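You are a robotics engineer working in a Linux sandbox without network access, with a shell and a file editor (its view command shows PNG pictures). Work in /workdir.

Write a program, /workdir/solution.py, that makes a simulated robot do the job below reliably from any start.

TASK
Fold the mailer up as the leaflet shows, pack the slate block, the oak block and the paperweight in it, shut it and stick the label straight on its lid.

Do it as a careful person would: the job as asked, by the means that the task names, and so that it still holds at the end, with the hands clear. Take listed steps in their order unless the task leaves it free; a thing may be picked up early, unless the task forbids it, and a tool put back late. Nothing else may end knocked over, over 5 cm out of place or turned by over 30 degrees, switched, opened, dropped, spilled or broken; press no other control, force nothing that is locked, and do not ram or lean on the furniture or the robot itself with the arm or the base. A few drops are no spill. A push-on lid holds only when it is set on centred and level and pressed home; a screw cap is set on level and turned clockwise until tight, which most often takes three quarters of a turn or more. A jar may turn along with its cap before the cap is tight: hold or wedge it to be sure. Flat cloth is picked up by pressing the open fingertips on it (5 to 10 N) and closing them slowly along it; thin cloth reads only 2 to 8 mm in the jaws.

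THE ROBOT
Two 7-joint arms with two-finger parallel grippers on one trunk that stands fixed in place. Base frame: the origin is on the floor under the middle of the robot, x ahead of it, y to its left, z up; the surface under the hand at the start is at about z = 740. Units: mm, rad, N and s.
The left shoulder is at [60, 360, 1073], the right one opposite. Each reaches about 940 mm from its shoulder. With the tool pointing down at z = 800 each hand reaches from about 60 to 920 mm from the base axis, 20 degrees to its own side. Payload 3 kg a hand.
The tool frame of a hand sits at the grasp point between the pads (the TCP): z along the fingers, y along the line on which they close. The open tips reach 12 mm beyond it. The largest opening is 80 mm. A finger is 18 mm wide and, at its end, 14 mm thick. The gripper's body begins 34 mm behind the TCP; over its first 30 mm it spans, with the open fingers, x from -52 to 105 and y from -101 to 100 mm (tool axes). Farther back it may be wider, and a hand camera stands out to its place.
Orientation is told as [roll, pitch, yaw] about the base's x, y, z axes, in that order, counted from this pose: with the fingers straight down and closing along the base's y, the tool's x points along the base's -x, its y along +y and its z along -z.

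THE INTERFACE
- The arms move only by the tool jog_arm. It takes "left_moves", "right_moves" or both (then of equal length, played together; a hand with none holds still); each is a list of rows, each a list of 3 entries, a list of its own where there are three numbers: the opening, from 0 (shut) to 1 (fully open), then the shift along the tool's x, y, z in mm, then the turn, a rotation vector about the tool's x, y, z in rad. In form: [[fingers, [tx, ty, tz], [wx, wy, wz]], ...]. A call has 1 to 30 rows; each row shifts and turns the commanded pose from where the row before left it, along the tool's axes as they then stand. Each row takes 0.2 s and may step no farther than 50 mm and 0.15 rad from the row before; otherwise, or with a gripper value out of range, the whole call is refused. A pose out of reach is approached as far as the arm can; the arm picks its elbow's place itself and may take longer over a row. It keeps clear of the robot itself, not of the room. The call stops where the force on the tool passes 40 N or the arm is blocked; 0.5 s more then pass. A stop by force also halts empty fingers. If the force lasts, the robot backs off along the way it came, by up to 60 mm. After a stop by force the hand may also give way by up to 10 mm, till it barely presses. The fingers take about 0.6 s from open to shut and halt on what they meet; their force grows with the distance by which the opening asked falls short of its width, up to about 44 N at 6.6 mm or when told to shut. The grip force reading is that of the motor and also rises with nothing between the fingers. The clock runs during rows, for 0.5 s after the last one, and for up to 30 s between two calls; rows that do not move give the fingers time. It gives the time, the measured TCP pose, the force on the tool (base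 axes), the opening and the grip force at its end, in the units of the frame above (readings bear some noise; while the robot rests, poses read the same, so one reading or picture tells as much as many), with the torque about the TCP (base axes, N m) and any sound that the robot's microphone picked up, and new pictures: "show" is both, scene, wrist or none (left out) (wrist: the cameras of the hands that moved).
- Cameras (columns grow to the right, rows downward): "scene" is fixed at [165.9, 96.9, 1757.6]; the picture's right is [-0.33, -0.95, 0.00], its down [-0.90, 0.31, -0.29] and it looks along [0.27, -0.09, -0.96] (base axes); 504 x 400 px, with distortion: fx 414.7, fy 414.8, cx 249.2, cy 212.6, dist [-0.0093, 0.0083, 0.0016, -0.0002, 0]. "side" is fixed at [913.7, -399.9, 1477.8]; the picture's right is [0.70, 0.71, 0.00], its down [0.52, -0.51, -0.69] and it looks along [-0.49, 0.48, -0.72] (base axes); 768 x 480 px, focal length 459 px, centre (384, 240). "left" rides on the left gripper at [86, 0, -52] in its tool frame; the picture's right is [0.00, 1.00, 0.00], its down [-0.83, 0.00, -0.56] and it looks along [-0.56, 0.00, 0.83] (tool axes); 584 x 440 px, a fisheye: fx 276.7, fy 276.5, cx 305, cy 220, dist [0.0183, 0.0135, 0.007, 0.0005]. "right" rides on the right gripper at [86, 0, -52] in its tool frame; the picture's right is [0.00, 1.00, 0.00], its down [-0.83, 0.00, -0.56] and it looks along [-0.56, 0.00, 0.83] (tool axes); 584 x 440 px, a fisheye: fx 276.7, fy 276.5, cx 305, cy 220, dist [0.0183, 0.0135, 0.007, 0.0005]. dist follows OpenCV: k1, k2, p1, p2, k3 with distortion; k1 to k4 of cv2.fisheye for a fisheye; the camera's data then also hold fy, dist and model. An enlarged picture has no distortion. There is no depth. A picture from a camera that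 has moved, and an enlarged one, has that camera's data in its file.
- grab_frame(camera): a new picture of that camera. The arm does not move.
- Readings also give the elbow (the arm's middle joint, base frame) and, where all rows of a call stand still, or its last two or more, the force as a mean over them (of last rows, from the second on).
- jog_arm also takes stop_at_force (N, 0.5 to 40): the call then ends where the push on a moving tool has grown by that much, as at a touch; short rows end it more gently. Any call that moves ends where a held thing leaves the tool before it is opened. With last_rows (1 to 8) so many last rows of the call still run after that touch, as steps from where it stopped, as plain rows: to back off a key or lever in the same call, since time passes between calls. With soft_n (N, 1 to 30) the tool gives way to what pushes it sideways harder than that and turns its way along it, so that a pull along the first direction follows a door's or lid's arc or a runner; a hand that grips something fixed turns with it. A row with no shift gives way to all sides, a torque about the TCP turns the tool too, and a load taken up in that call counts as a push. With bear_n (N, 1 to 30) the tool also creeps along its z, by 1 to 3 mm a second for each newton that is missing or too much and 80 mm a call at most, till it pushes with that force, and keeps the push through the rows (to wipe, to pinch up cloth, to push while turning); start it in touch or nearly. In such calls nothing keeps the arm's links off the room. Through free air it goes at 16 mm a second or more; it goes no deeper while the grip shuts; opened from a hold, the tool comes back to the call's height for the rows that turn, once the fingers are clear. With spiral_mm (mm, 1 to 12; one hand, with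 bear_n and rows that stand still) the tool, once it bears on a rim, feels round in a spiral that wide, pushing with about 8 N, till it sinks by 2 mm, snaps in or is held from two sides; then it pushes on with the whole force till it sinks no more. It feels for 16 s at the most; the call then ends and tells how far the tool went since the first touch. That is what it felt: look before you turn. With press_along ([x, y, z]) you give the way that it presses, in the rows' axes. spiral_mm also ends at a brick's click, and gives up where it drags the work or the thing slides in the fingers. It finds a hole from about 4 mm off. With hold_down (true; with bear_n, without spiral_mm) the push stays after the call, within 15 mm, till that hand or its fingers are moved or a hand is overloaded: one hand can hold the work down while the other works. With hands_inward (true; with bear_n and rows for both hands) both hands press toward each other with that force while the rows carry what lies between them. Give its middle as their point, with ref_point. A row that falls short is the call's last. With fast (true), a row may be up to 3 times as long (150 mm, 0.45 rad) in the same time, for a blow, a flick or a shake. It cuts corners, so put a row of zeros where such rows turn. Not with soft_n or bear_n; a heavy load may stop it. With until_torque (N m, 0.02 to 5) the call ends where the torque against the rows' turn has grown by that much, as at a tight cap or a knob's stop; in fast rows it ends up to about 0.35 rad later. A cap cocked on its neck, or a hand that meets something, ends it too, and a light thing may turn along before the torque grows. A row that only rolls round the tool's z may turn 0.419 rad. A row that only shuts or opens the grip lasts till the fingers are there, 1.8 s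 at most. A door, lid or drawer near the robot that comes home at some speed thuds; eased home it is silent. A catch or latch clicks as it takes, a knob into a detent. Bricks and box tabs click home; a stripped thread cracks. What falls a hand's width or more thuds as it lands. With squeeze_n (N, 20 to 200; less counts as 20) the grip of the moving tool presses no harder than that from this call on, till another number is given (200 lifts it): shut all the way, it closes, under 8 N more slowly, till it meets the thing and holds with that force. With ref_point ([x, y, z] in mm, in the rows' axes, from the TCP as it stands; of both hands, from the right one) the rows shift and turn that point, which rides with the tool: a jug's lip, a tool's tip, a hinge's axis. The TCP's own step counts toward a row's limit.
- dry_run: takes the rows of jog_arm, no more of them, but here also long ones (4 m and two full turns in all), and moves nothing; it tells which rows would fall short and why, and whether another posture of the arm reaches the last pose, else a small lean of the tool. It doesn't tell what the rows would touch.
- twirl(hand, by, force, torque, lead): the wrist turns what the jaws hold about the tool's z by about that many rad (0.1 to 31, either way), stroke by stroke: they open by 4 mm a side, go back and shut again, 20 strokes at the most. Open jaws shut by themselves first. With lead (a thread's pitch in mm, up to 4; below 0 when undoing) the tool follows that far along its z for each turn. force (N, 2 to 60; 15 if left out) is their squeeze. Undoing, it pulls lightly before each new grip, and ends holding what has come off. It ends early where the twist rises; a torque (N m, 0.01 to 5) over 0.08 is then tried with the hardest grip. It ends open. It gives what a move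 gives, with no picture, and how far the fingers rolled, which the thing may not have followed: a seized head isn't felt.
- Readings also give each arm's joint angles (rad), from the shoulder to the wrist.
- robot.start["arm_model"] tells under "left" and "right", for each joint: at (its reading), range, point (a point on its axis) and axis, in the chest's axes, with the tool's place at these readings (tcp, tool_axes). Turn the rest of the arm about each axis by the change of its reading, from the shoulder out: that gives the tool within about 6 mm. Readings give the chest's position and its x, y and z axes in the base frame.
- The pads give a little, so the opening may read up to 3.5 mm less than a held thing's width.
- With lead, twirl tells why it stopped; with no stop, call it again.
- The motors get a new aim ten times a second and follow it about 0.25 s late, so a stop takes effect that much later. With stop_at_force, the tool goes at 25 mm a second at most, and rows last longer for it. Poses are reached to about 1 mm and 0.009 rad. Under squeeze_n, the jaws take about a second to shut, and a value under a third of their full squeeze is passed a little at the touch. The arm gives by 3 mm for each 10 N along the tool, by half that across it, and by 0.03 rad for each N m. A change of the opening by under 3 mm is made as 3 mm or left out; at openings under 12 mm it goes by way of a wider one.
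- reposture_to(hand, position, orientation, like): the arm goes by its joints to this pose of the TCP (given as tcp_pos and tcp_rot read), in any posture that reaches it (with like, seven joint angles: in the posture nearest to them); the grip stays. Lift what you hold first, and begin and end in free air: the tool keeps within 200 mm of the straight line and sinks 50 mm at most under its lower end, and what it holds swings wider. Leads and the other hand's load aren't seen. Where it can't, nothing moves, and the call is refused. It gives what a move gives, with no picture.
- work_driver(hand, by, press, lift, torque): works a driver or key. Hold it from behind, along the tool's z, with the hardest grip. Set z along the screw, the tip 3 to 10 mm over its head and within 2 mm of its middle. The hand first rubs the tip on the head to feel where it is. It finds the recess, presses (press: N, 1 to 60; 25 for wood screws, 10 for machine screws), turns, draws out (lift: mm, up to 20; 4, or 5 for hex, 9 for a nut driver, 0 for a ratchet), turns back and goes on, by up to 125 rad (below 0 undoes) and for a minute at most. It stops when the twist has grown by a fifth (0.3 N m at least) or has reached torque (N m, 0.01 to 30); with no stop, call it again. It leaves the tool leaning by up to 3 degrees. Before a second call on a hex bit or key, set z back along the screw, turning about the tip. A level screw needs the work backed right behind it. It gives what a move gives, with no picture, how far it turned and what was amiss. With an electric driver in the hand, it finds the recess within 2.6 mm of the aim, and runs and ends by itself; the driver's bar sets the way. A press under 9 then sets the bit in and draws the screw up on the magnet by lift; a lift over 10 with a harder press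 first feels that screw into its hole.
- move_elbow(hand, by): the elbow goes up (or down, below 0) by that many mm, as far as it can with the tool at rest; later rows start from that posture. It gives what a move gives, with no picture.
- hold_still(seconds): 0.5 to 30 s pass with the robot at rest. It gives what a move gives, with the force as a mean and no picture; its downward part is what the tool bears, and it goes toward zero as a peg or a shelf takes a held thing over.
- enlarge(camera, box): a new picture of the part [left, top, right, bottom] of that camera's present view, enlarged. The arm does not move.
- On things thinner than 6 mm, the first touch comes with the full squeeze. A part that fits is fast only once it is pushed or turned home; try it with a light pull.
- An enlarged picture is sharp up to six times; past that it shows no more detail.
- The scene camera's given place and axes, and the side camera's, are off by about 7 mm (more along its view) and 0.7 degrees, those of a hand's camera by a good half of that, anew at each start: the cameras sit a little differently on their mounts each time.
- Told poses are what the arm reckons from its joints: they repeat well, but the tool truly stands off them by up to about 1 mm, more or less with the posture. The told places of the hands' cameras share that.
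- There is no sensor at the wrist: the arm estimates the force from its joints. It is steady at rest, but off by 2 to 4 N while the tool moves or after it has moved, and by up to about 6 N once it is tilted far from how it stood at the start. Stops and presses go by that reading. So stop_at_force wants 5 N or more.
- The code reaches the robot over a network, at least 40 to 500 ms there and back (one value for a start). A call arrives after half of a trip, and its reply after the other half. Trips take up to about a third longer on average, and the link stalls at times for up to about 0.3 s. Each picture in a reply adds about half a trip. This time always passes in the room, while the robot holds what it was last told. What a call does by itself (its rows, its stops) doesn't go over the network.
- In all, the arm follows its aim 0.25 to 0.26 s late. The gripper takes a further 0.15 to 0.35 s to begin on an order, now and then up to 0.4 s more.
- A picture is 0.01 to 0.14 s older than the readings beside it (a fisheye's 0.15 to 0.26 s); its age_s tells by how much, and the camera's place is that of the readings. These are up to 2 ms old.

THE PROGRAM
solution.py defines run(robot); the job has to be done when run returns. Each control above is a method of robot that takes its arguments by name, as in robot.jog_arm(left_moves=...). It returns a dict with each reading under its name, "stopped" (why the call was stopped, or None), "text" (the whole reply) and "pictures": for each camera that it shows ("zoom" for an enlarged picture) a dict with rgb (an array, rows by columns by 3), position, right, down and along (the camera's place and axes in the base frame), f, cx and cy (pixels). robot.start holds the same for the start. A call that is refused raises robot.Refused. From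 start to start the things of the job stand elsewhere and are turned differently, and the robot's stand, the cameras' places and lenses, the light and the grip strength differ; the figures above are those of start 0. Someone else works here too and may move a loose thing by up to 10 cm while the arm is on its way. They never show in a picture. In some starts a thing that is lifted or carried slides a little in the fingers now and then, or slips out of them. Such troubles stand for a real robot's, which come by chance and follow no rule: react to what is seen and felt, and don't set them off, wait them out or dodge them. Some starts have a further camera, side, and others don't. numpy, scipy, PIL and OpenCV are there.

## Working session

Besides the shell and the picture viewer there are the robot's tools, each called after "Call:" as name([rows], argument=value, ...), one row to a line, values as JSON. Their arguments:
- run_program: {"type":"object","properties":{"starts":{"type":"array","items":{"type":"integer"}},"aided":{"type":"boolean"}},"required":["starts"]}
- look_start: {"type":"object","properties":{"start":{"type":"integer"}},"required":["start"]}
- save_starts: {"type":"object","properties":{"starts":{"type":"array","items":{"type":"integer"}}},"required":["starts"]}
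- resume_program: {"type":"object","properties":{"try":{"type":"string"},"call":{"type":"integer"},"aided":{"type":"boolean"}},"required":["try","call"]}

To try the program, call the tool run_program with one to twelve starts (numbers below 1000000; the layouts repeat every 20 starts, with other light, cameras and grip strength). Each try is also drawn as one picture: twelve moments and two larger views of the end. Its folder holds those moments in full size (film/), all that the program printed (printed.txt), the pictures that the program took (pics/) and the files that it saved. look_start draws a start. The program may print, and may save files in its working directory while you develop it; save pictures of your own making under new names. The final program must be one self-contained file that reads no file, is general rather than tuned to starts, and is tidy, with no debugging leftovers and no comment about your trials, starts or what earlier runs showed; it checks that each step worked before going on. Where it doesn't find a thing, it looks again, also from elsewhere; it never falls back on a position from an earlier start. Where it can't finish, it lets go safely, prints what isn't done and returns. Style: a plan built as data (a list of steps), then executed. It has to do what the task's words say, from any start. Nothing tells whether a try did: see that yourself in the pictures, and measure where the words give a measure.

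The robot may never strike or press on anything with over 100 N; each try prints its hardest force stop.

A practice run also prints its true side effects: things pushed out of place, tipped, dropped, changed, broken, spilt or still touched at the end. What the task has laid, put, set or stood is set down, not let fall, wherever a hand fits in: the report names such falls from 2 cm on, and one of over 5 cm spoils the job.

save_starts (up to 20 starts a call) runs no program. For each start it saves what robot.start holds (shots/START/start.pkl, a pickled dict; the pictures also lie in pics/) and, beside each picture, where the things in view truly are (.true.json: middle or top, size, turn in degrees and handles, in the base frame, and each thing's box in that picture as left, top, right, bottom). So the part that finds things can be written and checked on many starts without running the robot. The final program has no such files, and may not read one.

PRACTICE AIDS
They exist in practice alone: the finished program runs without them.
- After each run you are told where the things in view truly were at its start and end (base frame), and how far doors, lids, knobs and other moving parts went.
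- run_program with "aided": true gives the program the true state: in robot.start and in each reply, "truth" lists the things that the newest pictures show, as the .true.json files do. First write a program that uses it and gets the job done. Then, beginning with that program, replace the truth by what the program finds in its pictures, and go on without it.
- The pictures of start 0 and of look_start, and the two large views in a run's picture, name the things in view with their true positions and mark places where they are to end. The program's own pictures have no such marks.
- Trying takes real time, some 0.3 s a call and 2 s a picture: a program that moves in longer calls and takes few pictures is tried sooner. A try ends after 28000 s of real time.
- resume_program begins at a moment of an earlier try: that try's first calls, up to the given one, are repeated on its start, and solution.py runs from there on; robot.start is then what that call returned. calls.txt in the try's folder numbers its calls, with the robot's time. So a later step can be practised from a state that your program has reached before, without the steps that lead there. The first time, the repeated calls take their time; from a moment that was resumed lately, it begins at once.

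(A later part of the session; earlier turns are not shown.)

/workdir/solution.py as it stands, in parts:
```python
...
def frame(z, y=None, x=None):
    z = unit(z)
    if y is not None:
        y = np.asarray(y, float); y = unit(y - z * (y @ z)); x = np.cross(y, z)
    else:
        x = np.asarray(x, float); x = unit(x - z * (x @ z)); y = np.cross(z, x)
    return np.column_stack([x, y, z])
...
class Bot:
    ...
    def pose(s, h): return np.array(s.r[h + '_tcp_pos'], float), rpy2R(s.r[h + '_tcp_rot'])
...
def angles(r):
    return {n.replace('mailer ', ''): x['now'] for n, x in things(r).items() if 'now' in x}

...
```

View /workdir/tmp/a.png

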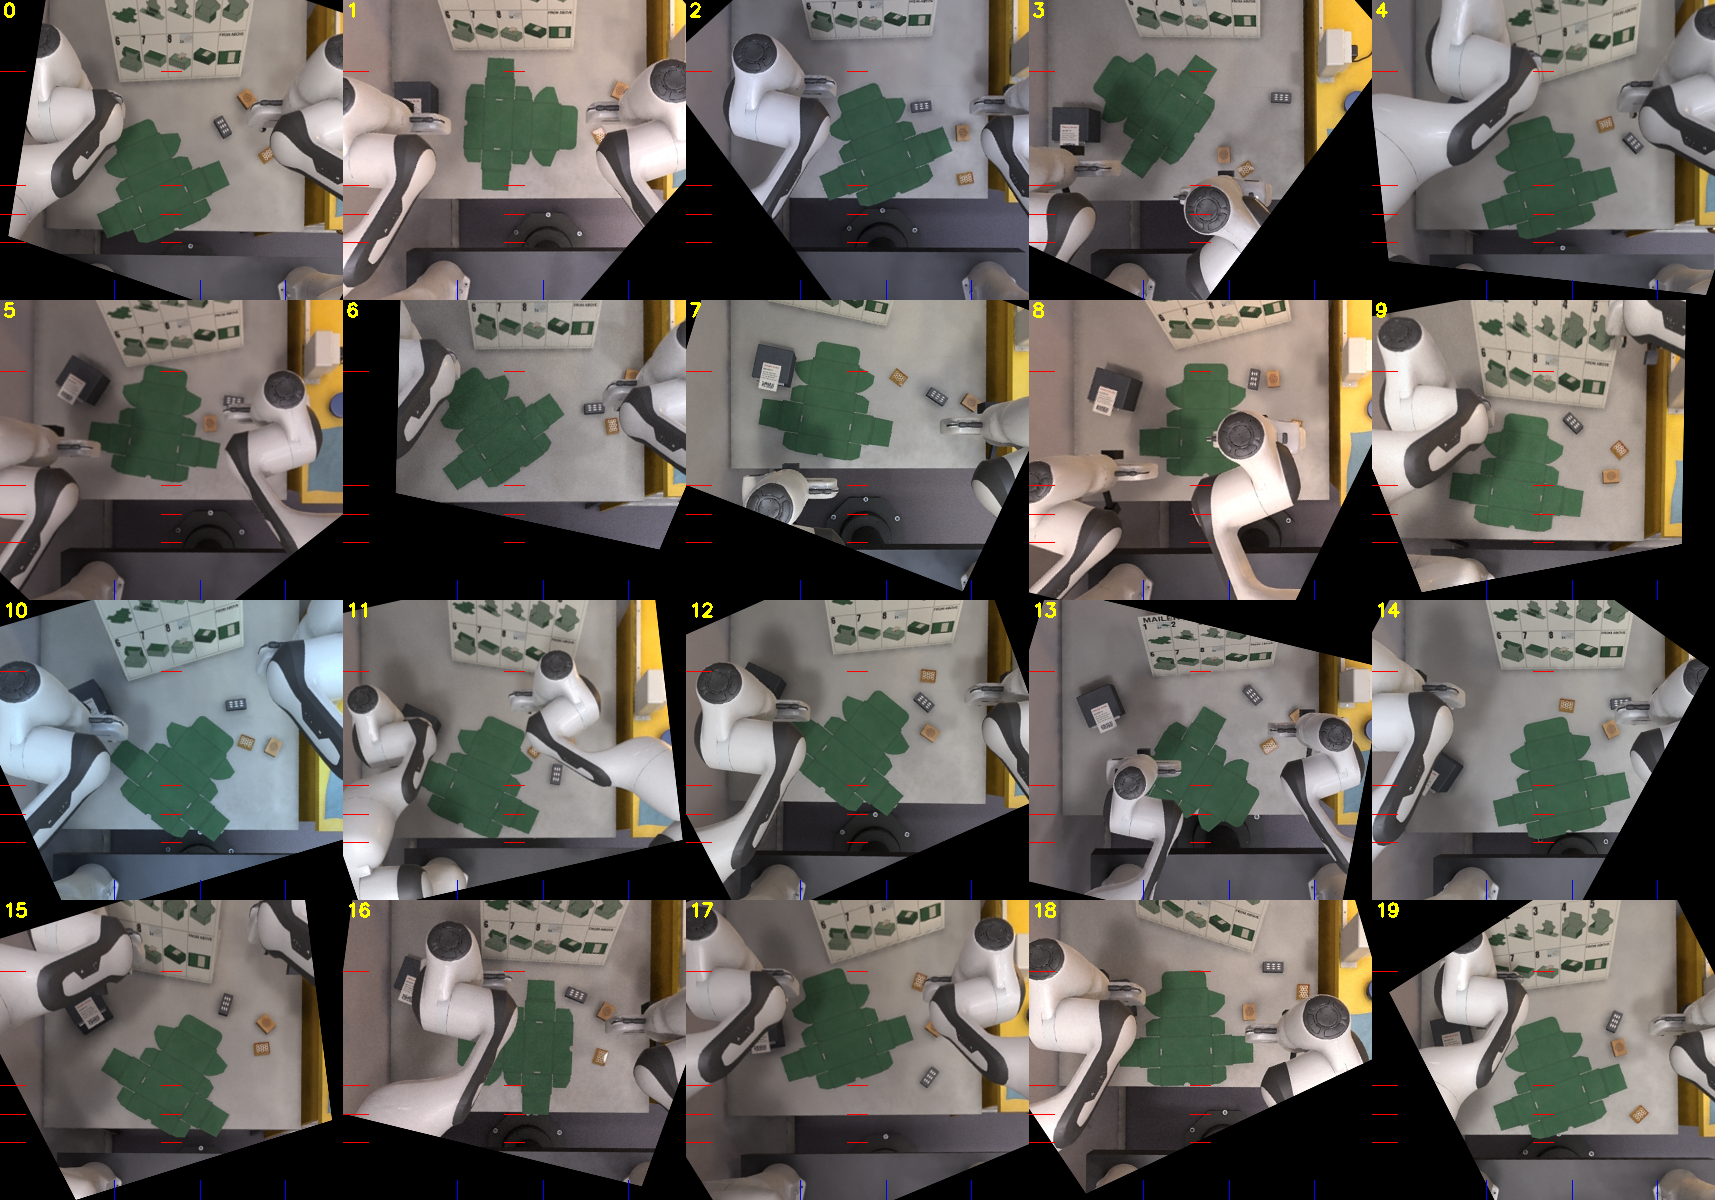

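```bash
cd /workdir; mkdir -p src
cat > src/10_geo.py <<'E'
import cv2
import numpy as np
from scipy.optimize import least_squares
from scipy.spatial.transform import Rotation

X, Y, Z = np.eye(3)
HANDS = ('left', 'right')


def unit(v):
    v = np.asarray(v, float)
    return v / np.linalg.norm(v)


def rot(axis, degrees):
    return Rotation.from_rotvec(unit(axis) * np.radians(degrees)).as_matrix()


def vec(*v):
    return np.array(v, float)


DOWN = np.diag([-1., 1., -1.])


def attitude(camera, lean=0., towards=0., roll=0.):
    """Tool axes of a hand that points down with its camera at the bearing `camera`, then has
    its wrist leant by `lean` towards the bearing `towards` (degrees, counted from x to y)."""
    return rot(rot(Z, towards) @ Y, lean) @ rot(Z, camera + 180 + roll) @ DOWN


# ---------------------------------------------------------------- the mailer
# Its frame: x along the long walls, y towards the lid, z up from the table.

BOARD = 3.


def mirrored(half):
    return half + [(-x, y) for x, y in half[::-1]]


def make_panels():
    """name: (parent, a point on the crease, the crease's axis, the outline on the flat blank)"""
    panels = {
        'floor': (None, (0, 0), X, mirrored([(93.3, -51.5), (93.3, 51.5)])),
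        'front': ('floor', (0, -51.5), -X,
                  mirrored([(90, -51.5), (90, -118.3), (11, -118.3), (9, -112.5), (4, -108.3)])),
        'back': ('floor', (0, 51.5), X, mirrored([(90, 51.5), (90, 118.3)])),
        'lid': ('back', (0, 118.3), X, mirrored([(82, 118.3), (82, 218)])),
        'tuck': ('lid', (0, 218), X, mirrored([(77.5, 218), (77.5, 260), (74, 270), (62, 279), (53, 280)])),
    }
    ear = [(90, 54.7), (132.5, 54.7), (137.5, 59.5), (137.5, 100), (112, 115), (90, 115.5)]
    wing = [(82, 121), (96, 126), (108, 132), (119, 141), (130, 153), (140, 165.5), (140, 192), (82, 213)]
    for s in (1, -1):
        def add(name, parent, crease, outline):
            panels[name, s] = (parent, (s * crease, 0), -s * Y, [(s * x, y) for x, y in outline])
        add('front ear', 'front', 90, [(x, -y) for x, y in ear])
        add('back ear', 'back', 90, ear)
        add('outer', 'floor', 93.3, [(93.3, -53), (160.3, -53), (160.3, 53), (93.3, 53)])
        add('rim', ('outer', s), 160.3, [(160.3, -50), (167.1, -50), (167.1, 50), (160.3, 50)])
        add('inner', ('rim', s), 167.1, [(167.1, -48.5), (232.5, -45.3), (232.5, 45.3), (167.1, 48.5)])
        add('wing', 'lid', 82, wing)
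    return panels


PANELS = make_panels()


def panel_frame(name, angles):
    """(R, t) that takes points of the flat blank on this panel to where they are once folded."""
    parent, point, axis, _ = PANELS[name]
    if parent is None:
        return np.eye(3), np.zeros(3)
    R, t = panel_frame(parent, angles)
    turn, pivot = rot(axis, angles.get(name, 0.)), vec(*point, BOARD / 2)
    return R @ turn, t + R @ (pivot - turn @ pivot)


def on_panel(name, angles, x, y, z=0.):
    R, t = panel_frame(name, angles)
    return t + R @ vec(x, y, z)


# ---------------------------------------------------------------- the fingers

FULL = 80.


def fingertip(opening, finger):
    """Middle and corners of a finger's end in the tool frame; finger is +1 or -1, or 0 for both."""
    ys = (finger * opening / 2, finger * (opening / 2 + 14)) if finger else (-opening / 2 - 14, opening / 2 + 14)
    corners = np.array([(x, y, 12.) for x in (-8.7, 8.7) for y in ys])
    return corners.mean(0), corners


def tip_at(point, push, R, opening=0., finger=0):
    """The hand's pose whose fingertip touches, at `point`, a face that it pushes along `push`."""
    middle, corners = fingertip(opening, finger)
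    reach = ((corners - middle) @ R.T @ push).max()
    return point - reach * push - R @ middle, R, opening


def finger_towards(R, direction):
    return 1 if R[:, 1] @ direction > 0 else -1


def push_edge(edge, outward, push, R, depth, opening=0., finger=0, press=0.):
    """The pose that pushes a panel from behind, the fingertip `depth` past its free edge."""
    z = R[:, 2]
    if z @ push >= 0:
        return tip_at(edge - depth * outward + press * push, push, R, opening, finger)
    across = unit(push - z * (z @ push))
    return tip_at(edge + depth * z + press * across, across, R, opening, finger)
E
cat > chk.py <<'E'
"""offline clearance checker: hand (convex parts) against the mailer's panels and the other hand"""
import numpy as np, cv2
from scipy.spatial import ConvexHull
exec(open('/workdir/src/10_geo.py').read())
np.set_printoptions(precision=1, suppress=True, linewidth=200)
def box(x0,x1,y0,y1,z0,z1): return [(x,y,z) for x in (x0,x1) for y in (y0,y1) for z in (z0,z1)]
def cyl(r,z0,z1): return [(r*np.cos(a),r*np.sin(a),z) for a in np.arange(12)*np.pi/6 for z in (z0,z1)]
def parts(w):
    P={}
    for f in (1,-1):
        P['f%+d'%f]=[(x,f*y,12) for x in (-8.7,8.7) for y in (w/2,w/2+14)]+[(x,f*y,-36) for x in (-10.5,10.5) for y in (w/2,w/2+26)]
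    P['body']=box(-19,19,-101,101,-34,-50)+box(-21,21,-101,101,-60,-95)+cyl(32,-92,-108)
    P['bb']=box(-52,-20,-17,17,-44,-82)
    P['cam']=[(x,y,z) for x,z in ((76,-56),(97,-42),(110,-62),(90,-77)) for y in (-13,13)]
    P['strut']=[(x,y,z) for x,z in ((85,-66),(95,-76),(30,-100),(35,-110)) for y in (-8,8)]
    P['wrist']=cyl(46,-108,-215)
    return {k:np.array(v,float) for k,v in P.items()}
_c={}
def hulls(w):
    w=round(w)
    if w not in _c:
        H={}
        for k,v in parts(w).items():
            h=ConvexHull(v); e=np.unique(h.equations.round(5),axis=0); pts=[]
            for s in h.simplices:
                for i in range(3):
                    a,b=v[s[i]],v[s[(i+1)%3]]; pts.append(a+(b-a)*np.linspace(0,1,2+int(np.linalg.norm(b-a)/6))[:,None])
            H[k]=(e,np.unique(np.vstack(pts).round(1),axis=0))
        _c[w]=H
    return _c[w]
def samples(o):
    o=np.array(o,float); pts=[]
    for a,b in zip(o,np.roll(o,-1,0)): pts.append(a+(b-a)*np.linspace(0,1,2+int(np.linalg.norm(b-a)/2))[:,None])
    g=np.array([(x,y) for x in np.arange(o[:,0].min(),o[:,0].max(),4) for y in np.arange(o[:,1].min(),o[:,1].max(),4) if cv2.pointPolygonTest(o.astype(np.float32),(float(x),float(y)),False)>0])
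    p=np.vstack(pts+[g]); return np.vstack([np.c_[p,np.full(len(p),z)] for z in (0,3)])
S={n:samples(v[3]) for n,v in PANELS.items()}
def nm(n): return n if isinstance(n,str) else n[0]+'+-'[n[1]<0]
def clear(pose,angles,other=None,lift=0):
    p,R,w=pose; D={}
    for n,s in S.items():
        Rp,t=panel_frame(n,angles); q=(s@Rp.T+t+lift*Z-p)@R
        for k,(e,_) in hulls(w).items(): D[k,nm(n)]=(q@e[:,:3].T+e[:,3]).max(1).min()
    for k,v in parts(w).items(): D[k,'table']=(v@R.T+p)[:,2].min()
    if other is not None:
        p2,R2,w2=other
        for k2,(_,pts) in hulls(w2).items():
            q=(pts@R2.T+p2-p)@R
            for k,(e,_) in hulls(w).items(): D[k,'H.'+k2]=(q@e[:,:3].T+e[:,3]).max(1).min()
    return D
def show(tag,pose,angles,other=None,lim=12,n=5,lift=0):
    D=clear(pose,angles,other,lift)
    L=sorted((v,k) for k,v in D.items() if v<(lim+25 if k[1][:2]=='H.' else lim))[:n]
    print(tag,pose[0],' '.join(f'{k[0]}/{k[1]}:{v:.0f}' for v,k in L))
E
cat > tmp/d1.py <<'E'
import sys; sys.path.insert(0,'/workdir')
from chk import *
print(attitude(-90), attitude(0,30,0))
# front wall
hold=tip_at(vec(-15,30,3),-Z,attitude(-90,33,90),80)
def front(a,d,press=0):
    A={'front':a}; Rp,_=panel_frame('front',A)
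    R=attitude(-90+np.interp(a,[50,90],[-25,0]),np.interp(a,[40,80],[0,15]),-90)
    return push_edge(on_panel('front',A,np.interp(a,[40,100],[30,65]),-118.3),-Rp[:,1],Rp[:,2],R,d,80,finger_towards(R,-X),press),A
for a in (0,15,30,50,70,90,110,125,139):
    p,A=front(a,np.interp(a,[0,8,40,80],[0,5,6,12])); show(f'front {a}',p,A,hold); show('    hold',hold,A)
# back wall
hold=tip_at(vec(-150,0,3),-Z,attitude(180,20,180),80)
def back(a):
    A={'front':79,'back':a,'lid':8*(a>0),'tuck':3*(a>0)}; Rp,_=panel_frame('tuck',A)
    R=attitude(-90+np.interp(a,[50,90],[25,0]),np.interp(a,[30,70,110,139],[0,25,25,0]),90)
    return push_edge(on_panel('tuck',A,np.interp(a,[40,100],[-30,20]),280),Rp[:,1],Rp[:,2],R,np.interp(a,[0,8,40,80],[0,5,6,25]),80,finger_towards(R,-X)),A
for a in (0,15,30,50,70,90,110,125,136):
    p,A=back(a); show(f'back {a}',p,A,hold); show('    hold',hold,A)
# ears
def ear(wall,s,b,A):
    sy=1 if wall=='back' else -1
    A={**A,(wall+' ear',s):b,wall:79+np.interp(b,[0,15,90,155],[0,12,0,-18])}
    R=attitude(90+90*s,55,90-90*s); Rp,_=panel_frame((wall+' ear',s),A)
    r=np.interp(b,[0,100,155],[41,38,27])
    return tip_at(on_panel((wall+' ear',s),A,s*(90+r),sy*(51.5+np.interp(b,[0,90],[26,19]))),Rp[:,2],R,24,finger_towards(R,sy*Y)),A
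A0={'front':79,'back':78}
for wall in ('back','front'):
    for b in (0,20,45,70,90,110,130,155):
        p,A=ear(wall,1,b,A0); show(f'{wall} ear {b}',p,A,hold)
    A0[wall+' ear',1]=90
E
python3 tmp/d1.py
```

```text
[[-0. -1.  0.]
 [-1.  0.  0.]
 [ 0.  0. -1.]] [[ 0.9 -0.  -0.5]
 [-0.  -1.   0. ]
 [-0.5  0.  -0.9]]
front 0 [nan nan nan] 
    hold [-15.   36.5  17.8] f-1/floor:0 f+1/floor:0 f+1/table:3 f-1/table:3 f+1/back:12
front 15 [  72.6 -147.1   24.1] f+1/front:-0
    hold [-15.   36.5  17.8] f-1/floor:0 f+1/floor:0 f+1/table:3 f-1/table:3 f+1/back:12
front 30 [  72.6 -140.8   39.9] f+1/front:-0
    hold [-15.   36.5  17.8] f-1/floor:0 f+1/floor:0 f+1/table:3 f-1/table:3 f+1/back:12
front 50 [  78.4 -126.5   54.2] f+1/front:-0
    hold [-15.   36.5  17.8] f-1/floor:0 f+1/floor:0 f+1/table:3 f-1/table:3 f+1/back:12
front 70 [ 93.4 -95.8  61.3] f+1/front:-1
    hold [-15.   36.5  17.8] f-1/floor:0 f+1/floor:0 f+1/table:3 f-1/table:3 f+1/back:12
front 90 [106.2 -64.5  67.9] f+1/front:0 f-1/front ear+:9 body/H.cam:33
    hold [-15.   36.5  17.8] f-1/floor:0 f+1/floor:0 f+1/table:3 f-1/table:3 f+1/back:12
front 110 [112.  -44.   67.5] f+1/front:1 body/H.cam:13
    hold [-15.   36.5  17.8] f-1/floor:0 f+1/floor:0 f+1/table:3 f-1/table:3 f+1/back:12
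front 125 [112. -29.  62.] f+1/front:1 body/H.cam:13 body/H.strut:25
    hold [-15.   36.5  17.8] f-1/floor:0 f+1/floor:0 f+1/table:3 f-1/table:3 f+1/back:12
front 139 [112.  -16.7  53.1] f+1/front:0 body/H.cam:13 body/H.strut:18 bb/H.body:30 f+1/H.f-1:30
    hold [-15.   36.5  17.8] f-1/floor:0 f+1/floor:0 f+1/table:3 f-1/table:3 f+1/back:12
back 0 [nan nan nan] 
    hold [-154.1    0.    17.3] f-1/outer-:0 f+1/outer-:0 f-1/rim-:2 f+1/rim-:2 f-1/table:3
back 15 [ 12.6 294.9  90.4] f+1/tuck:-0
    hold [-154.1    0.    17.3] f-1/outer-:0 f+1/outer-:0 f-1/rim-:2 f+1/rim-:2 f-1/table:3
back 30 [ 12.6 266.4 142.1] f+1/tuck:-1
    hold [-154.1    0.    17.3] f-1/outer-:0 f+1/outer-:0 f-1/rim-:2 f+1/rim-:2 f-1/table:3
back 50 [ 20.9 208.9 185.3] f+1/tuck:-1
    hold [-154.1    0.    17.3] f-1/outer-:0 f+1/outer-:0 f-1/rim-:2 f+1/rim-:2 f-1/table:3
back 70 [ 40.9 126.9 207.9] f+1/tuck:0
    hold [-154.1    0.    17.3] f-1/outer-:0 f+1/outer-:0 f-1/rim-:2 f+1/rim-:2 f-1/table:3
back 90 [ 58.7  44.  215.9] f+1/tuck:1
    hold [-154.1    0.    17.3] f-1/outer-:0 f+1/outer-:0 f-1/rim-:2 f+1/rim-:2 f-1/table:3
back 110 [ 67.  -26.7 198.2] f+1/tuck:0
    hold [-154.1    0.    17.3] bb/wing-:-7 f-1/outer-:0 f+1/outer-:0 f-1/rim-:2 f+1/rim-:2
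back 125 [ 67.  -74.7 171. ] f+1/tuck:0
    hold [-154.1    0.    17.3] bb/wing-:-7 f-1/outer-:0 f+1/outer-:0 f-1/rim-:2 f+1/rim-:2
back 136 [  67.  -104.5  143.6] f+1/tuck:0
    hold [-154.1    0.    17.3] f-1/outer-:0 f+1/outer-:0 f-1/rim-:2 f+1/rim-:2 f-1/table:3
back ear 0 [140.8  47.   32. ] f+1/back ear+:-1 bb/inner+:8 f+1/outer+:11 f-1/outer+:11
back ear 20 [141.1  27.8  32.8] f+1/back ear+:1 cam/wing+:9 bb/inner+:9 f+1/outer+:12 f-1/outer+:12
back ear 45 [135.2  13.3  32.2] f+1/back ear+:2 bb/inner+:9
back ear 70 [121.5   2.1  33.3] f+1/back ear+:0 bb/inner+:10 body/front ear+:12
back ear 90 [106.3  -1.5  34.3] body/front ear+:-0 f+1/back ear+:0 bb/inner+:11
back ear 110 [94.8  2.9 37. ] body/front ear+:-7 f+1/back ear+:1 body/wing+:5
back ear 130 [85.2 12.3 37.1] body/front ear+:-11 body/wing+:-4 f+1/back ear+:0
back ear 155 [78.8 25.3 34.1] body/front ear+:-15 body/wing+:-10 f+1/back ear+:1 body/front:6 f+1/back:6
front ear 0 [140.8 -47.   32. ] f-1/front ear+:-1 bb/inner+:8 f+1/outer+:11 f-1/outer+:11
front ear 20 [141.1 -27.8  32.8] f-1/front ear+:1 bb/inner+:9 f+1/outer+:12 f-1/outer+:12
front ear 45 [135.2 -13.3  32.2] f-1/front ear+:2 bb/inner+:9
front ear 70 [121.5  -2.1  33.3] f-1/front ear+:1 bb/inner+:10 f+1/back ear+:11
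front ear 90 [106.3   1.5  34.3] f+1/back ear+:0 f-1/front ear+:1 bb/inner+:11
front ear 110 [94.8 -2.9 37. ] f+1/back ear+:-7 f-1/front ear+:1 body/wing+:6
front ear 130 [ 85.2 -12.3  37.1] f+1/back ear+:-7 f-1/front ear+:0 body/wing+:1 body/back ear+:11
front ear 155 [ 78.8 -25.3  34.1] body/wing+:0 f-1/front ear+:1 f+1/back ear+:3 body/back ear+:4 body/back:6<string>:12: RuntimeWarning: invalid value encountered in divide
```

```bash
cd /workdir; python3 - <<'E'
s=open('src/10_geo.py').read()
s=s.replace("across = unit(push - z * (z @ push))","across = unit(np.cross(z, np.cross(outward, push)))")
open('src/10_geo.py','w').write(s)
E
cat > src/20_arms.py <<'E'


# ---------------------------------------------------------------- moving the arms

class Arms:
    """Moves by waypoints (position, tool axes, opening in mm), given in the base frame."""

    def __init__(self, robot):
        self.robot, self.last = robot, robot.start
        self.aim = {h: (*self.pose(h), FULL if self.width(h) > 78 else self.width(h)) for h in HANDS}

    def pose(self, hand):
        R = Rotation.from_euler('xyz', self.last[hand + '_tcp_rot']).as_matrix() @ DOWN
        return vec(*self.last[hand + '_tcp_pos']), R

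    def force(self, hand):
        return vec(*self.last[hand + '_wrist_force'])

    def width(self, hand):
        return self.last[hand + '_gripper_width']

    def miss(self, hand):
        return self.pose(hand)[0] - self.aim[hand][0]

    def take_pose_as_aim(self, hand):
        self.aim[hand] = (*self.pose(hand), self.aim[hand][2])

    def rows(self, paths, step, turn):
        """Rows for jog_arm, and the aim that each of them leaves, for both hands in step."""
        rows, aims, now = {h: [] for h in paths}, {h: [] for h in paths}, dict(self.aim)
        for i in range(max(map(len, paths.values()))):
            goals, count = {}, 1
            for h, path in paths.items():
                given = (*path[min(i, len(path) - 1)], None, None)
                p, R, opening = (now[h][k] if given[k] is None else given[k] for k in range(3))
                twist = Rotation.from_matrix(now[h][1].T @ R).as_rotvec()
                goals[h] = p - now[h][0], twist, opening
                count = max(count, int(np.ceil(max(np.linalg.norm(goals[h][0]) / step,
                                                   np.linalg.norm(twist) / turn) - 1e-6)))
            for h, (shift, twist, opening) in goals.items():
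                for _ in range(count):
                    p, R, _ = now[h]
                    rows[h].append([float(np.clip(opening / FULL, 0, 1)), (R.T @ shift / count).tolist(),
                                    (twist / count).tolist()])
                    now[h] = p + shift / count, R @ Rotation.from_rotvec(twist / count).as_matrix(), opening
                    aims[h].append(now[h])
        return rows, aims

    def go(self, paths, step=45., turn=.145, **options):
        """Plays the waypoints of one hand or both, `step` mm a row. Returns why it stopped, or None."""
        paths = {h: p if isinstance(p, list) else [p] for h, p in paths.items()}
        rows, aims = self.rows(paths, step, turn)
        total = len(rows[next(iter(rows))])
        for first in range(0, total, 30):
            end = min(first + 30, total)
            self.last = self.robot.jog_arm(**{h + '_moves': rows[h][first:end] for h in rows}, **options)
            for h in rows:
                self.aim[h] = aims[h][end - 1]
            self.note()
            if self.last['stopped']:
                for h in rows:
                    self.take_pose_as_aim(h)
                return self.last['stopped']
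        return None

    def note(self):
        pass

    def wait(self, seconds):
        self.last = self.robot.hold_still(seconds=seconds)
E
cat > tmp/dev.py <<'E'

np.set_printoptions(precision=1, suppress=True, linewidth=200)
def _note(s):
    notes = [l for l in s.last['text'].split('\n') if not l.startswith(('t:', 'left_', 'right_', 'chest', 'stopped in', 'left joints', 'right joints', 'truth', 'picture', 'stops so far')) and l.strip()]
    if notes: print('NOTE', s.last['t'], ' / '.join(notes)[:300])
    if s.last['stopped'] and 'as much as was asked' not in s.last['stopped']: print('STOP', s.last['t'], s.last['stopped'][:200])
Arms.note = _note
def things(r):
    t = r.get('truth') or []
    if isinstance(t, dict): t = t['things']
    return {x['name']: x for x in t}
SHORT = {'left':'l','right':'r','front':'F','back':'B','wall':'','ear':'e','outer':'O','inner':'I','top':'T','lid':'L','wing':'w','tuck':'K','flap':'','mailer':''}
def ang(r):
    o = {''.join(SHORT.get(w, w) for w in n.split()): x['now'] for n, x in things(r).items() if 'now' in x and n.startswith('mailer')}
    return ' '.join(f'{k}={v:.0f}' for k, v in sorted(o.items()) if abs(v) > 1.5)
def log(a, tag):
    m = things(a.last).get('mailer', {})
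    print(f"{tag} t={a.last['t']} [{ang(a.last)}] m{m.get('centre')},{m.get('yaw')},{m.get('tilt')}", *(f"{h[0]}:F{a.force(h)} e{a.miss(h)}" for h in HANDS))
E
cat > tmp/e13.py <<'E'
TABLE = 740.
class Job:
    def __init__(s, robot):
        s.arms = Arms(robot); s.robot = robot; s.locate()
    def locate(s):
        m = things(s.arms.last)['mailer']; s.c = vec(*m['centre'][:2], TABLE); s.Rm = rot(Z, m['yaw'])
    def W(s, w):
        p, R, o = (*w, None, None)[:3]
        return (None if p is None else s.c + s.Rm @ p, None if R is None else s.Rm @ R, o)
    def go(s, step=45., left=None, right=None, **kw):
        return s.arms.go({h: [s.W(w) for w in (p if isinstance(p, list) else [p])] for h, p in (('left', left), ('right', right)) if p is not None}, step, **kw)
    def aim(s, h):
        p, R, o = s.arms.aim[h]; return s.Rm.T @ (p - s.c), s.Rm.T @ R, o
    def at(s, h): return s.Rm.T @ (s.arms.pose(h)[0] - s.c)
    def log(s, t): log(s.arms, t)
def sh(w, *d): return (w[0] + vec(*d), *w[1:])
def hold(j, h, w, n=12):
    j.go(3, **{h: sh(w, 0, 0, -6)}, stop_at_force=5)
    j.go(**{h: [(None,)] * 4}, bear_n=n, hold_down=True); j.arms.take_pose_as_aim(h)
def path(name, xy, A, R, d, press, finger):
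    Rp, _ = panel_frame(name, A); u = Rp @ (Y * np.sign(xy[1]))
    return push_edge(on_panel(name, A, *xy), u, Rp[:, 2], R, d, FULL, finger, press)
def run(robot):
    j = Job(robot); a = j.arms
    # drag
    w = tip_at(vec(0, 0, 3), -Z, attitude(-90), FULL)
    j.go(left=[sh(w, 0, 0, 120), sh(w, 0, 0, 6)], right=(vec(260, -60, 220), attitude(-90), FULL))
    hold(j, 'left', w); j.log('down')
    c0, R0 = j.c, j.Rm
    j.c = vec(470, 90, TABLE); j.Rm = rot(Z, -90)
    j.go(15, left=(vec(0, 0, j.at('left')[2]), attitude(-90)), turn=.06, bear_n=12); j.log('dragged'); a.take_pose_as_aim('left')
    j.go(left=sh(w, 0, 0, 40)); j.locate()
    # front wall
    w = tip_at(vec(-25, 30, 3), -Z, attitude(-90, 33, 90), FULL)
    R = attitude(-115); f = finger_towards(R, -X)
    P = lambda al, d, pr, x=30, R=R: path('front', (x, -118.3), {'front': al}, R, d, pr, f)
    j.go(left=[sh(w, 0, 0, 30), sh(w, 0, 0, 6)], right=[sh(P(0, 0, -8), 0, 0, 100), sh(P(0, 0, -8), 0, 0, 6)])
    hold(j, 'left', w); j.log('hold')
    j.go(2, right=sh(P(0, 0, -8), 0, 0, -5), stop_at_force=5); dz = j.at('right')[2] - P(0, 0, -8)[0][2] + .3
    j.go(right=sh(P(0, 0, -8), 0, 0, dz))
    j.go(2, right=sh(P(0, 0, 8), 0, 0, dz), stop_at_force=5); dy = j.at('right')[1] - P(0, 0, 0)[0][1]; print('dz,dy', dz, dy)
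    Q = lambda *k, **kw: sh(P(*k, **kw), 0, dy, dz)
    j.go(2, left=sh(j.aim('left'), 0, 0, -5)); j.log('deeper')
    j.go(2, right=Q(0, 0, 10)); j.log('pre')
    j.go(3, right=[Q(x, 0, 10) for x in (8, 16, 22)]); j.log('lift')
    j.go(4, right=[Q(15, 0, 9), Q(8, 0, 4), Q(7, 0, -4), Q(0, -.5, -4)]); j.log('rest')
    j.go(2.5, right=Q(0, -.5, 7)); j.log('pre2')
    def F(al):
        return Q(al, np.interp(al, [6, 40, 80], [6.5, 6.5, 12]), np.interp(al, [30, 70, 90], [7, 4, 1.5]), np.interp(al, [40, 100], [30, 65]),
                 attitude(np.interp(al, [50, 90], [-115, -90]), np.interp(al, [40, 80], [0, 15]), -90))
    j.go(4, right=[F(x) for x in (12, 20, 30)]); j.log(30)
    j.go(6, right=[F(x) for x in (40, 50, 60)]); j.log(60)
    j.go(10, right=[F(x) for x in range(70, 131, 10)]); j.log(130)
    j.go(4, right=F(141)); a.wait(8); j.log(141)
    j.go(14, right=[F(x) for x in range(125, 64, -15)] + [sh(F(65), 0, -10, 0), sh(F(65), 0, -10, 60)]); j.log('front done')
    # tuck
    j.go(10, left=sh(w, 0, 0, 10)); j.locate()
    w = tip_at(vec(-10, 0, 3), -Z, attitude(-90), FULL)
    R = attitude(-65); f = finger_towards(R, -X)
    def P(al, d, pr, x=10, R=R, bend=1.):
        k = min(al, 15) / 15 * bend
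        return path('tuck', (x, 280), {'back': al, 'lid': 9 * k, 'tuck': 3.5 * k}, R, d, pr, f)
    j.go(left=[sh(w, 0, 0, 15), sh(w, 0, 0, 15), sh(w, 0, 0, 15), sh(w, 0, 0, 6)], right=[(vec(230, -90, 130), attitude(-90)), (vec(230, 200, 130), R), sh(P(0, 0, -8), 0, 0, 60), sh(P(0, 0, -8), 0, 0, 6)])
    hold(j, 'left', w, 14); j.log('hold')
    j.go(2, right=sh(P(0, 0, -8), 0, 0, -5), stop_at_force=5); dz = j.at('right')[2] - P(0, 0, -8)[0][2] + .3
    j.go(right=sh(P(0, 0, -8), 0, 0, dz))
    j.go(2, right=sh(P(0, 0, 8), 0, 0, dz), stop_at_force=5); dy = j.at('right')[1] - P(0, 0, 0)[0][1]; print('dz,dy', dz, dy)
    Q = lambda *k, **kw: sh(P(*k, **kw), 0, dy, dz)
    j.go(2, right=Q(0, 0, 4)); j.log('pre')
    for al in (10, 20, 30, 45):
        j.go(8, right=[Q(x, 0, 4) for x in (al - 6, al - 3, al)]); j.log(al)
    j.go(15, right=[Q(35, 0, 3), Q(27, 0, 2, bend=.5), Q(20, 0, 0, bend=.2), Q(19, 0, -12, bend=0)]); j.log('rest')
    j.go(left=sh(w, 0, 0, 130), show='both')
E
cat > exp.sh <<'E'
#!/bin/bash
cat /workdir/src/10_geo.py /workdir/src/20_arms.py /workdir/tmp/dev.py "$@" > /workdir/solution.py
E
./exp.sh tmp/e13.py; python3 -c "import ast;ast.parse(open('/workdir/solution.py').read())"
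```

```text
(no output)
```

Call:
run_program(starts=[8], aided=true)

```text
start 8: the program ran to its end; ended at 89 s after 37 calls; force stops 2, the hardest at 40 N; side effects: none; picture: runs/021_start8/film.png
truly, at the start (base frame, mm): mailer middle [555.0, 78.0, 741.0], turned -90.0 degrees; slate block middle [777.0, -94.0, 748.0], turned -9.0 degrees; mailer inside top [559.0, 78.0, 743.0], turned -90.0 degrees; oak block middle [777.0, -162.0, 748.0], turned 4.0 degrees; paperweight middle [607.0, -241.0, 749.0], turned -11.0 degrees; label middle [692.0, 383.0, 815.0], turned -107.0 degrees; mailer left front ear middle [473.0, 191.0, 741.0], turned to -0.0 degrees (shut 90.0, open 0.0); mailer left outer wall middle [556.0, 205.0, 741.0], turned to -0.0 degrees (shut 90.0, open 0.0); mailer left wall top middle [556.0, 242.0, 741.0], turned to -0.0 degrees (shut 90.0, open 0.0); mailer left inner wall middle [557.0, 278.0, 741.0], turned to -0.0 degrees (shut 90.0, open 0.0); mailer front wall middle [471.0, 78.0, 741.0], turned to 0.0 degrees (shut 90.0, open 0.0); mailer left back ear middle [640.0, 190.0, 741.0], turned to 0.0 degrees (shut 90.0, open 0.0); mailer back wall middle [640.0, 77.0, 741.0], turned to -0.0 degrees (shut 90.0, open 0.0); mailer right inner wall middle [554.0, -122.0, 741.0], turned to -0.0 degrees (shut 90.0, open 0.0); mailer right wall top middle [554.0, -86.0, 741.0], turned to -0.0 degrees (shut 90.0, open 0.0); mailer right outer wall middle [554.0, -49.0, 741.0], turned to -0.0 degrees (shut 90.0, open 0.0)
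truly, at the end (base frame, mm): mailer middle [525.0, 78.0, 742.0], turned -91.0 degrees; slate block middle [777.0, -94.0, 748.0], turned -9.0 degrees; mailer inside top [529.0, 78.0, 743.0], turned -91.0 degrees; oak block middle [777.0, -162.0, 748.0], turned 4.0 degrees; paperweight middle [607.0, -241.0, 749.0], turned -11.0 degrees; label middle [692.0, 383.0, 815.0], turned -107.0 degrees; mailer front wall middle [440.0, 80.0, 742.0], turned to 0.3 degrees (shut 90.0, open 0.0); mailer back wall middle [610.0, 76.0, 742.0], turned to 0.0 degrees (shut 90.0, open 0.0); mailer left outer wall middle [527.0, 205.0, 742.0], turned to -0.0 degrees (shut 90.0, open 0.0); mailer left front ear middle [444.0, 192.0, 742.0], turned to 0.2 degrees (shut 90.0, open 0.0); mailer left back ear middle [611.0, 189.0, 742.0], turned to 0.0 degrees (shut 90.0, open 0.0); mailer right outer wall middle [522.0, -49.0, 742.0], turned to 0.2 degrees (shut 90.0, open 0.0); mailer right front ear middle [439.0, -33.0, 742.0], turned to 0.1 degrees (shut 90.0, open 0.0); mailer right back ear middle [606.0, -36.0, 742.0], turned to 0.0 degrees (shut 90.0, open 0.0); mailer left wall top middle [528.0, 242.0, 742.0], turned to 0.0 degrees (shut 90.0, open 0.0); mailer lid middle [693.0, 74.0, 742.0], turned to 0.0 degrees (shut 90.0, open 0.0)
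truly, parts that move: mailer left front ear turns from 90 (shut) to 0 (open) degrees: -0 at the start, -0 to 0.2 on the way, 0.2 at the end; mailer left outer wall turns from 90 (shut) to 0 (open) degrees: -0 at the start, -0 to -0 on the way, -0 at the end; mailer left wall top turns from 90 (shut) to 0 (open) degrees: -0 at the start, -0 to -0 on the way, 0 at the end; mailer left inner wall turns from 90 (shut) to 0 (open) degrees: -0 at the start, -0 to -0 on the way, -0 at the end; mailer front wall turns from 90 (shut) to 0 (open) degrees: 0 at the start, 0 to 0.3 on the way, 0.3 at the end; mailer left back ear turns from 90 (shut) to 0 (open) degrees: 0 at the start, 0 to 0 on the way, 0 at the end; mailer back wall turns from 90 (shut) to 0 (open) degrees: -0 at the start, -0 to -0 on the way, 0 at the end; mailer right inner wall turns from 90 (shut) to 0 (open) degrees: -0 at the start, -0 to -0 on the way, -0 at the end
 -0.8] e[ 64.1 -88.9 146.6]
pre t=29.1 [] m[519.0, 79.0, 741.0],-91.0,0 l:F[-6.9  5.8 25.3] e[ 0.1 -0.3  4.5] r:F[ 1.1  0.7 -0.6] e[ 61.9 -74.1 146.2]
lift t=32.0 [] m[519.0, 79.0, 741.0],-91.0,0 l:F[-6.8  5.6 25.2] e[ 0.1 -0.4  4.5] r:F[ 1.   0.4 -1.5] e[ 61.7 -72.6 146.6]
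rest t=34.9 [] m[519.0, 79.0, 741.0],-91.0,0 l:F[-6.6  5.7 25.1] e[ 0.2 -0.4  4.5] r:F[ 1.4 -0.5 -0.4] e[ 62.5 -77.5 146. ]
pre2 t=36.6 [] m[519.0, 79.0, 741.0],-91.0,0 l:F[-6.6  5.5 25.1] e[ 0.2 -0.4  4.5] r:F[ 1.1 -0.6 -1.5] e[ 62.2 -75.7 145.9]
30 t=38.9 [] m[519.0, 79.0, 741.0],-91.0,0 l:F[-6.5  5.3 25.1] e[ 0.2 -0.4  4.5] r:F[ 2.  -1.  -2.1] e[ 62.1 -74.  146.7]
60 t=41.0 [] m[519.0, 79.0, 741.0],-91.0,0 l:F[-6.6  5.6 24.6] e[ 0.3 -0.5  4.5] r:F[ 1.5 -1.  -0.7] e[ 64.6 -67.1 145.9]
130 t=44.7 [] m[519.0, 79.0, 741.0],-91.0,0 l:F[-6.7  5.7 25. ] e[ 0.3 -0.5  4.5] r:F[ 2.8 -0.2  1.2] e[ 68.1 -48.2 146.2]
141 t=54.7 [] m[519.0, 79.0, 741.0],-91.0,0 l:F[-6.4  5.2 25.2] e[ 0.4 -0.7  4.3] r:F[ 1.5 -1.1  1.4] e[ 68.4 -46.1 146.3]
front done t=58.6 [] m[519.0, 78.0, 741.0],-91.0,0 l:F[-5.9  5.2 24.4] e[ 0.5 -0.7  4.3] r:F[ 1.3 -1.4 -1. ] e[ 65.3 -67.9 145.8]
STOP 59.8 stopped in row 3 (left hand): the force on the tool passed its limit at 40 N (the readings are from after the stop); the commanded pose is now the measured one
NOTE 63.6 right hand out of reach, approached as far as the arm can: row 13 (row 13: the arm is stretched; short by 12.0 mm and 0.0 rad)
hold t=66.5 [] m[524.0, 78.0, 741.0],-91.0,0 l:F[-5.1  3.2 12.9] e[0. 0. 0.] r:F[ 1.8 -1.1  0.9] e[ -20.7 -158.8  248.4]
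NOTE 69.4 right hand out of reach, approached as far as the arm can: row 1 (row 1: the arm is stretched; short by 21.0 mm and 0.0 rad)
dz,dy 244.09999999999997 -26.78496168269686
pre t=74.8 [] m[525.0, 78.0, 741.0],-91.0,0 l:F[-6.2  3.5 15.8] e[ 0.2 -0.1  0. ] r:F[2.5 0.1 1. ] e[ -21.8 -167.9   19.8]
10 t=77.2 [] m[525.0, 78.0, 741.0],-91.0,0 l:F[-4.8  2.7 12.4] e[ 0.3 -0.2  0. ] r:F[ 1.6 -1.4 -0.9] e[ -21.3 -169.7   20.9]
20 t=79.5 [] m[525.0, 78.0, 741.0],-91.0,0 l:F[-4.9  3.  12.6] e[ 0.3 -0.2  0. ] r:F[ 2.7  0.2 -0.4] e[ -21.  -173.3   20.6]
30 t=81.4 [] m[525.0, 78.0, 741.0],-91.0,0 l:F[-5.8  3.5 15. ] e[ 0.4 -0.2  0. ] r:F[ 2.4 -0.2 -0.1] e[ -20.5 -177.6   21.3]
45 t=83.9 [] m[525.0, 78.0, 741.0],-91.0,0 l:F[-6.1  3.6 15.3] e[ 0.4 -0.2  0. ] r:F[ 2.  -1.4 -1.4] e[ -19.8 -186.6   21.4]
rest t=87.1 [] m[525.0, 78.0, 741.0],-91.0,0 l:F[-5.7  3.1 14.4] e[ 0.5 -0.3  0. ] r:F[ 0.8 -0.2 -0.1] e[ -21.6 -166.7   20. ]
```

```bash
cd /workdir; head -12 runs/021_start8/printed.txt | cut -c1-420
```

```text
down t=5.3 [] m[556.0, 77.0, 741.0],-90.0,0 l:F[-7.1  4.1 11.2] e[0. 0. 0.] r:F[ 0.9 -1.  -0.8] e[-0.3  0.1 -0.1]
STOP 7.3 stopped in row 6 (left hand): the force on the tool passed its limit at 40 N (the readings are from after the stop); the commanded pose is now the measured one
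dragged t=7.3 [] m[519.0, 79.0, 742.0],-91.0,0 l:F[-2.6  2.4 -0.8] e[0. 0. 0.] r:F[ 1.1 -1.  -1. ] e[-0.1  0.1 -0.3]
NOTE 10.2 right hand out of reach, approached as far as the arm can: row 4 (row 4: the arm would meet the other arm; short by 39.0 mm and 0.07 rad)
hold t=13.2 [] m[519.0, 79.0, 741.0],-91.0,0 l:F[-3.4  1.9 -0.1] e[0. 0. 0.] r:F[ 2.2 -0.6  0. ] e[ 64.9 -92.3 146.1]
dz,dy 142.3 73.99304582157745
deeper t=20.2 [] m[519.0, 79.0, 741.0],-91.0,0 l:F[-9.3  7.  26.2] e[-0.1 -0.1  4.5] r:F[ 2.2 -0.4 -0.8] e[ 64.1 -88.9 146.6]
pre t=29.1 [] m[519.0, 79.0, 741.0],-91.0,0 l:F[-6.9  5.8 25.3] e[ 0.1 -0.3  4.5] r:F[ 1.1  0.7 -0.6] e[ 61.9 -74.1 146.2]
lift t=32.0 [] m[519.0, 79.0, 741.0],-91.0,0 l:F[-6.8  5.6 25.2] e[ 0.1 -0.4  4.5] r:F[ 1.   0.4 -1.5] e[ 61.7 -72.6 146.6]
rest t=34.9 [] m[519.0, 79.0, 741.0],-91.0,0 l:F[-6.6  5.7 25.1] e[ 0.2 -0.4  4.5] r:F[ 1.4 -0.5 -0.4] e[ 62.5 -77.5 146. ]
pre2 t=36.6 [] m[519.0, 79.0, 741.0],-91.0,0 l:F[-6.6  5.5 25.1] e[ 0.2 -0.4  4.5] r:F[ 1.1 -0.6 -1.5] e[ 62.2 -75.7 145.9]
30 t=38.9 [] m[519.0, 79.0, 741.0],-91.0,0 l:F[-6.5  5.3 25.1] e[ 0.2 -0.4  4.5] r:F[ 2.  -1.  -2.1] e[ 62.1 -74.  146.7]
```

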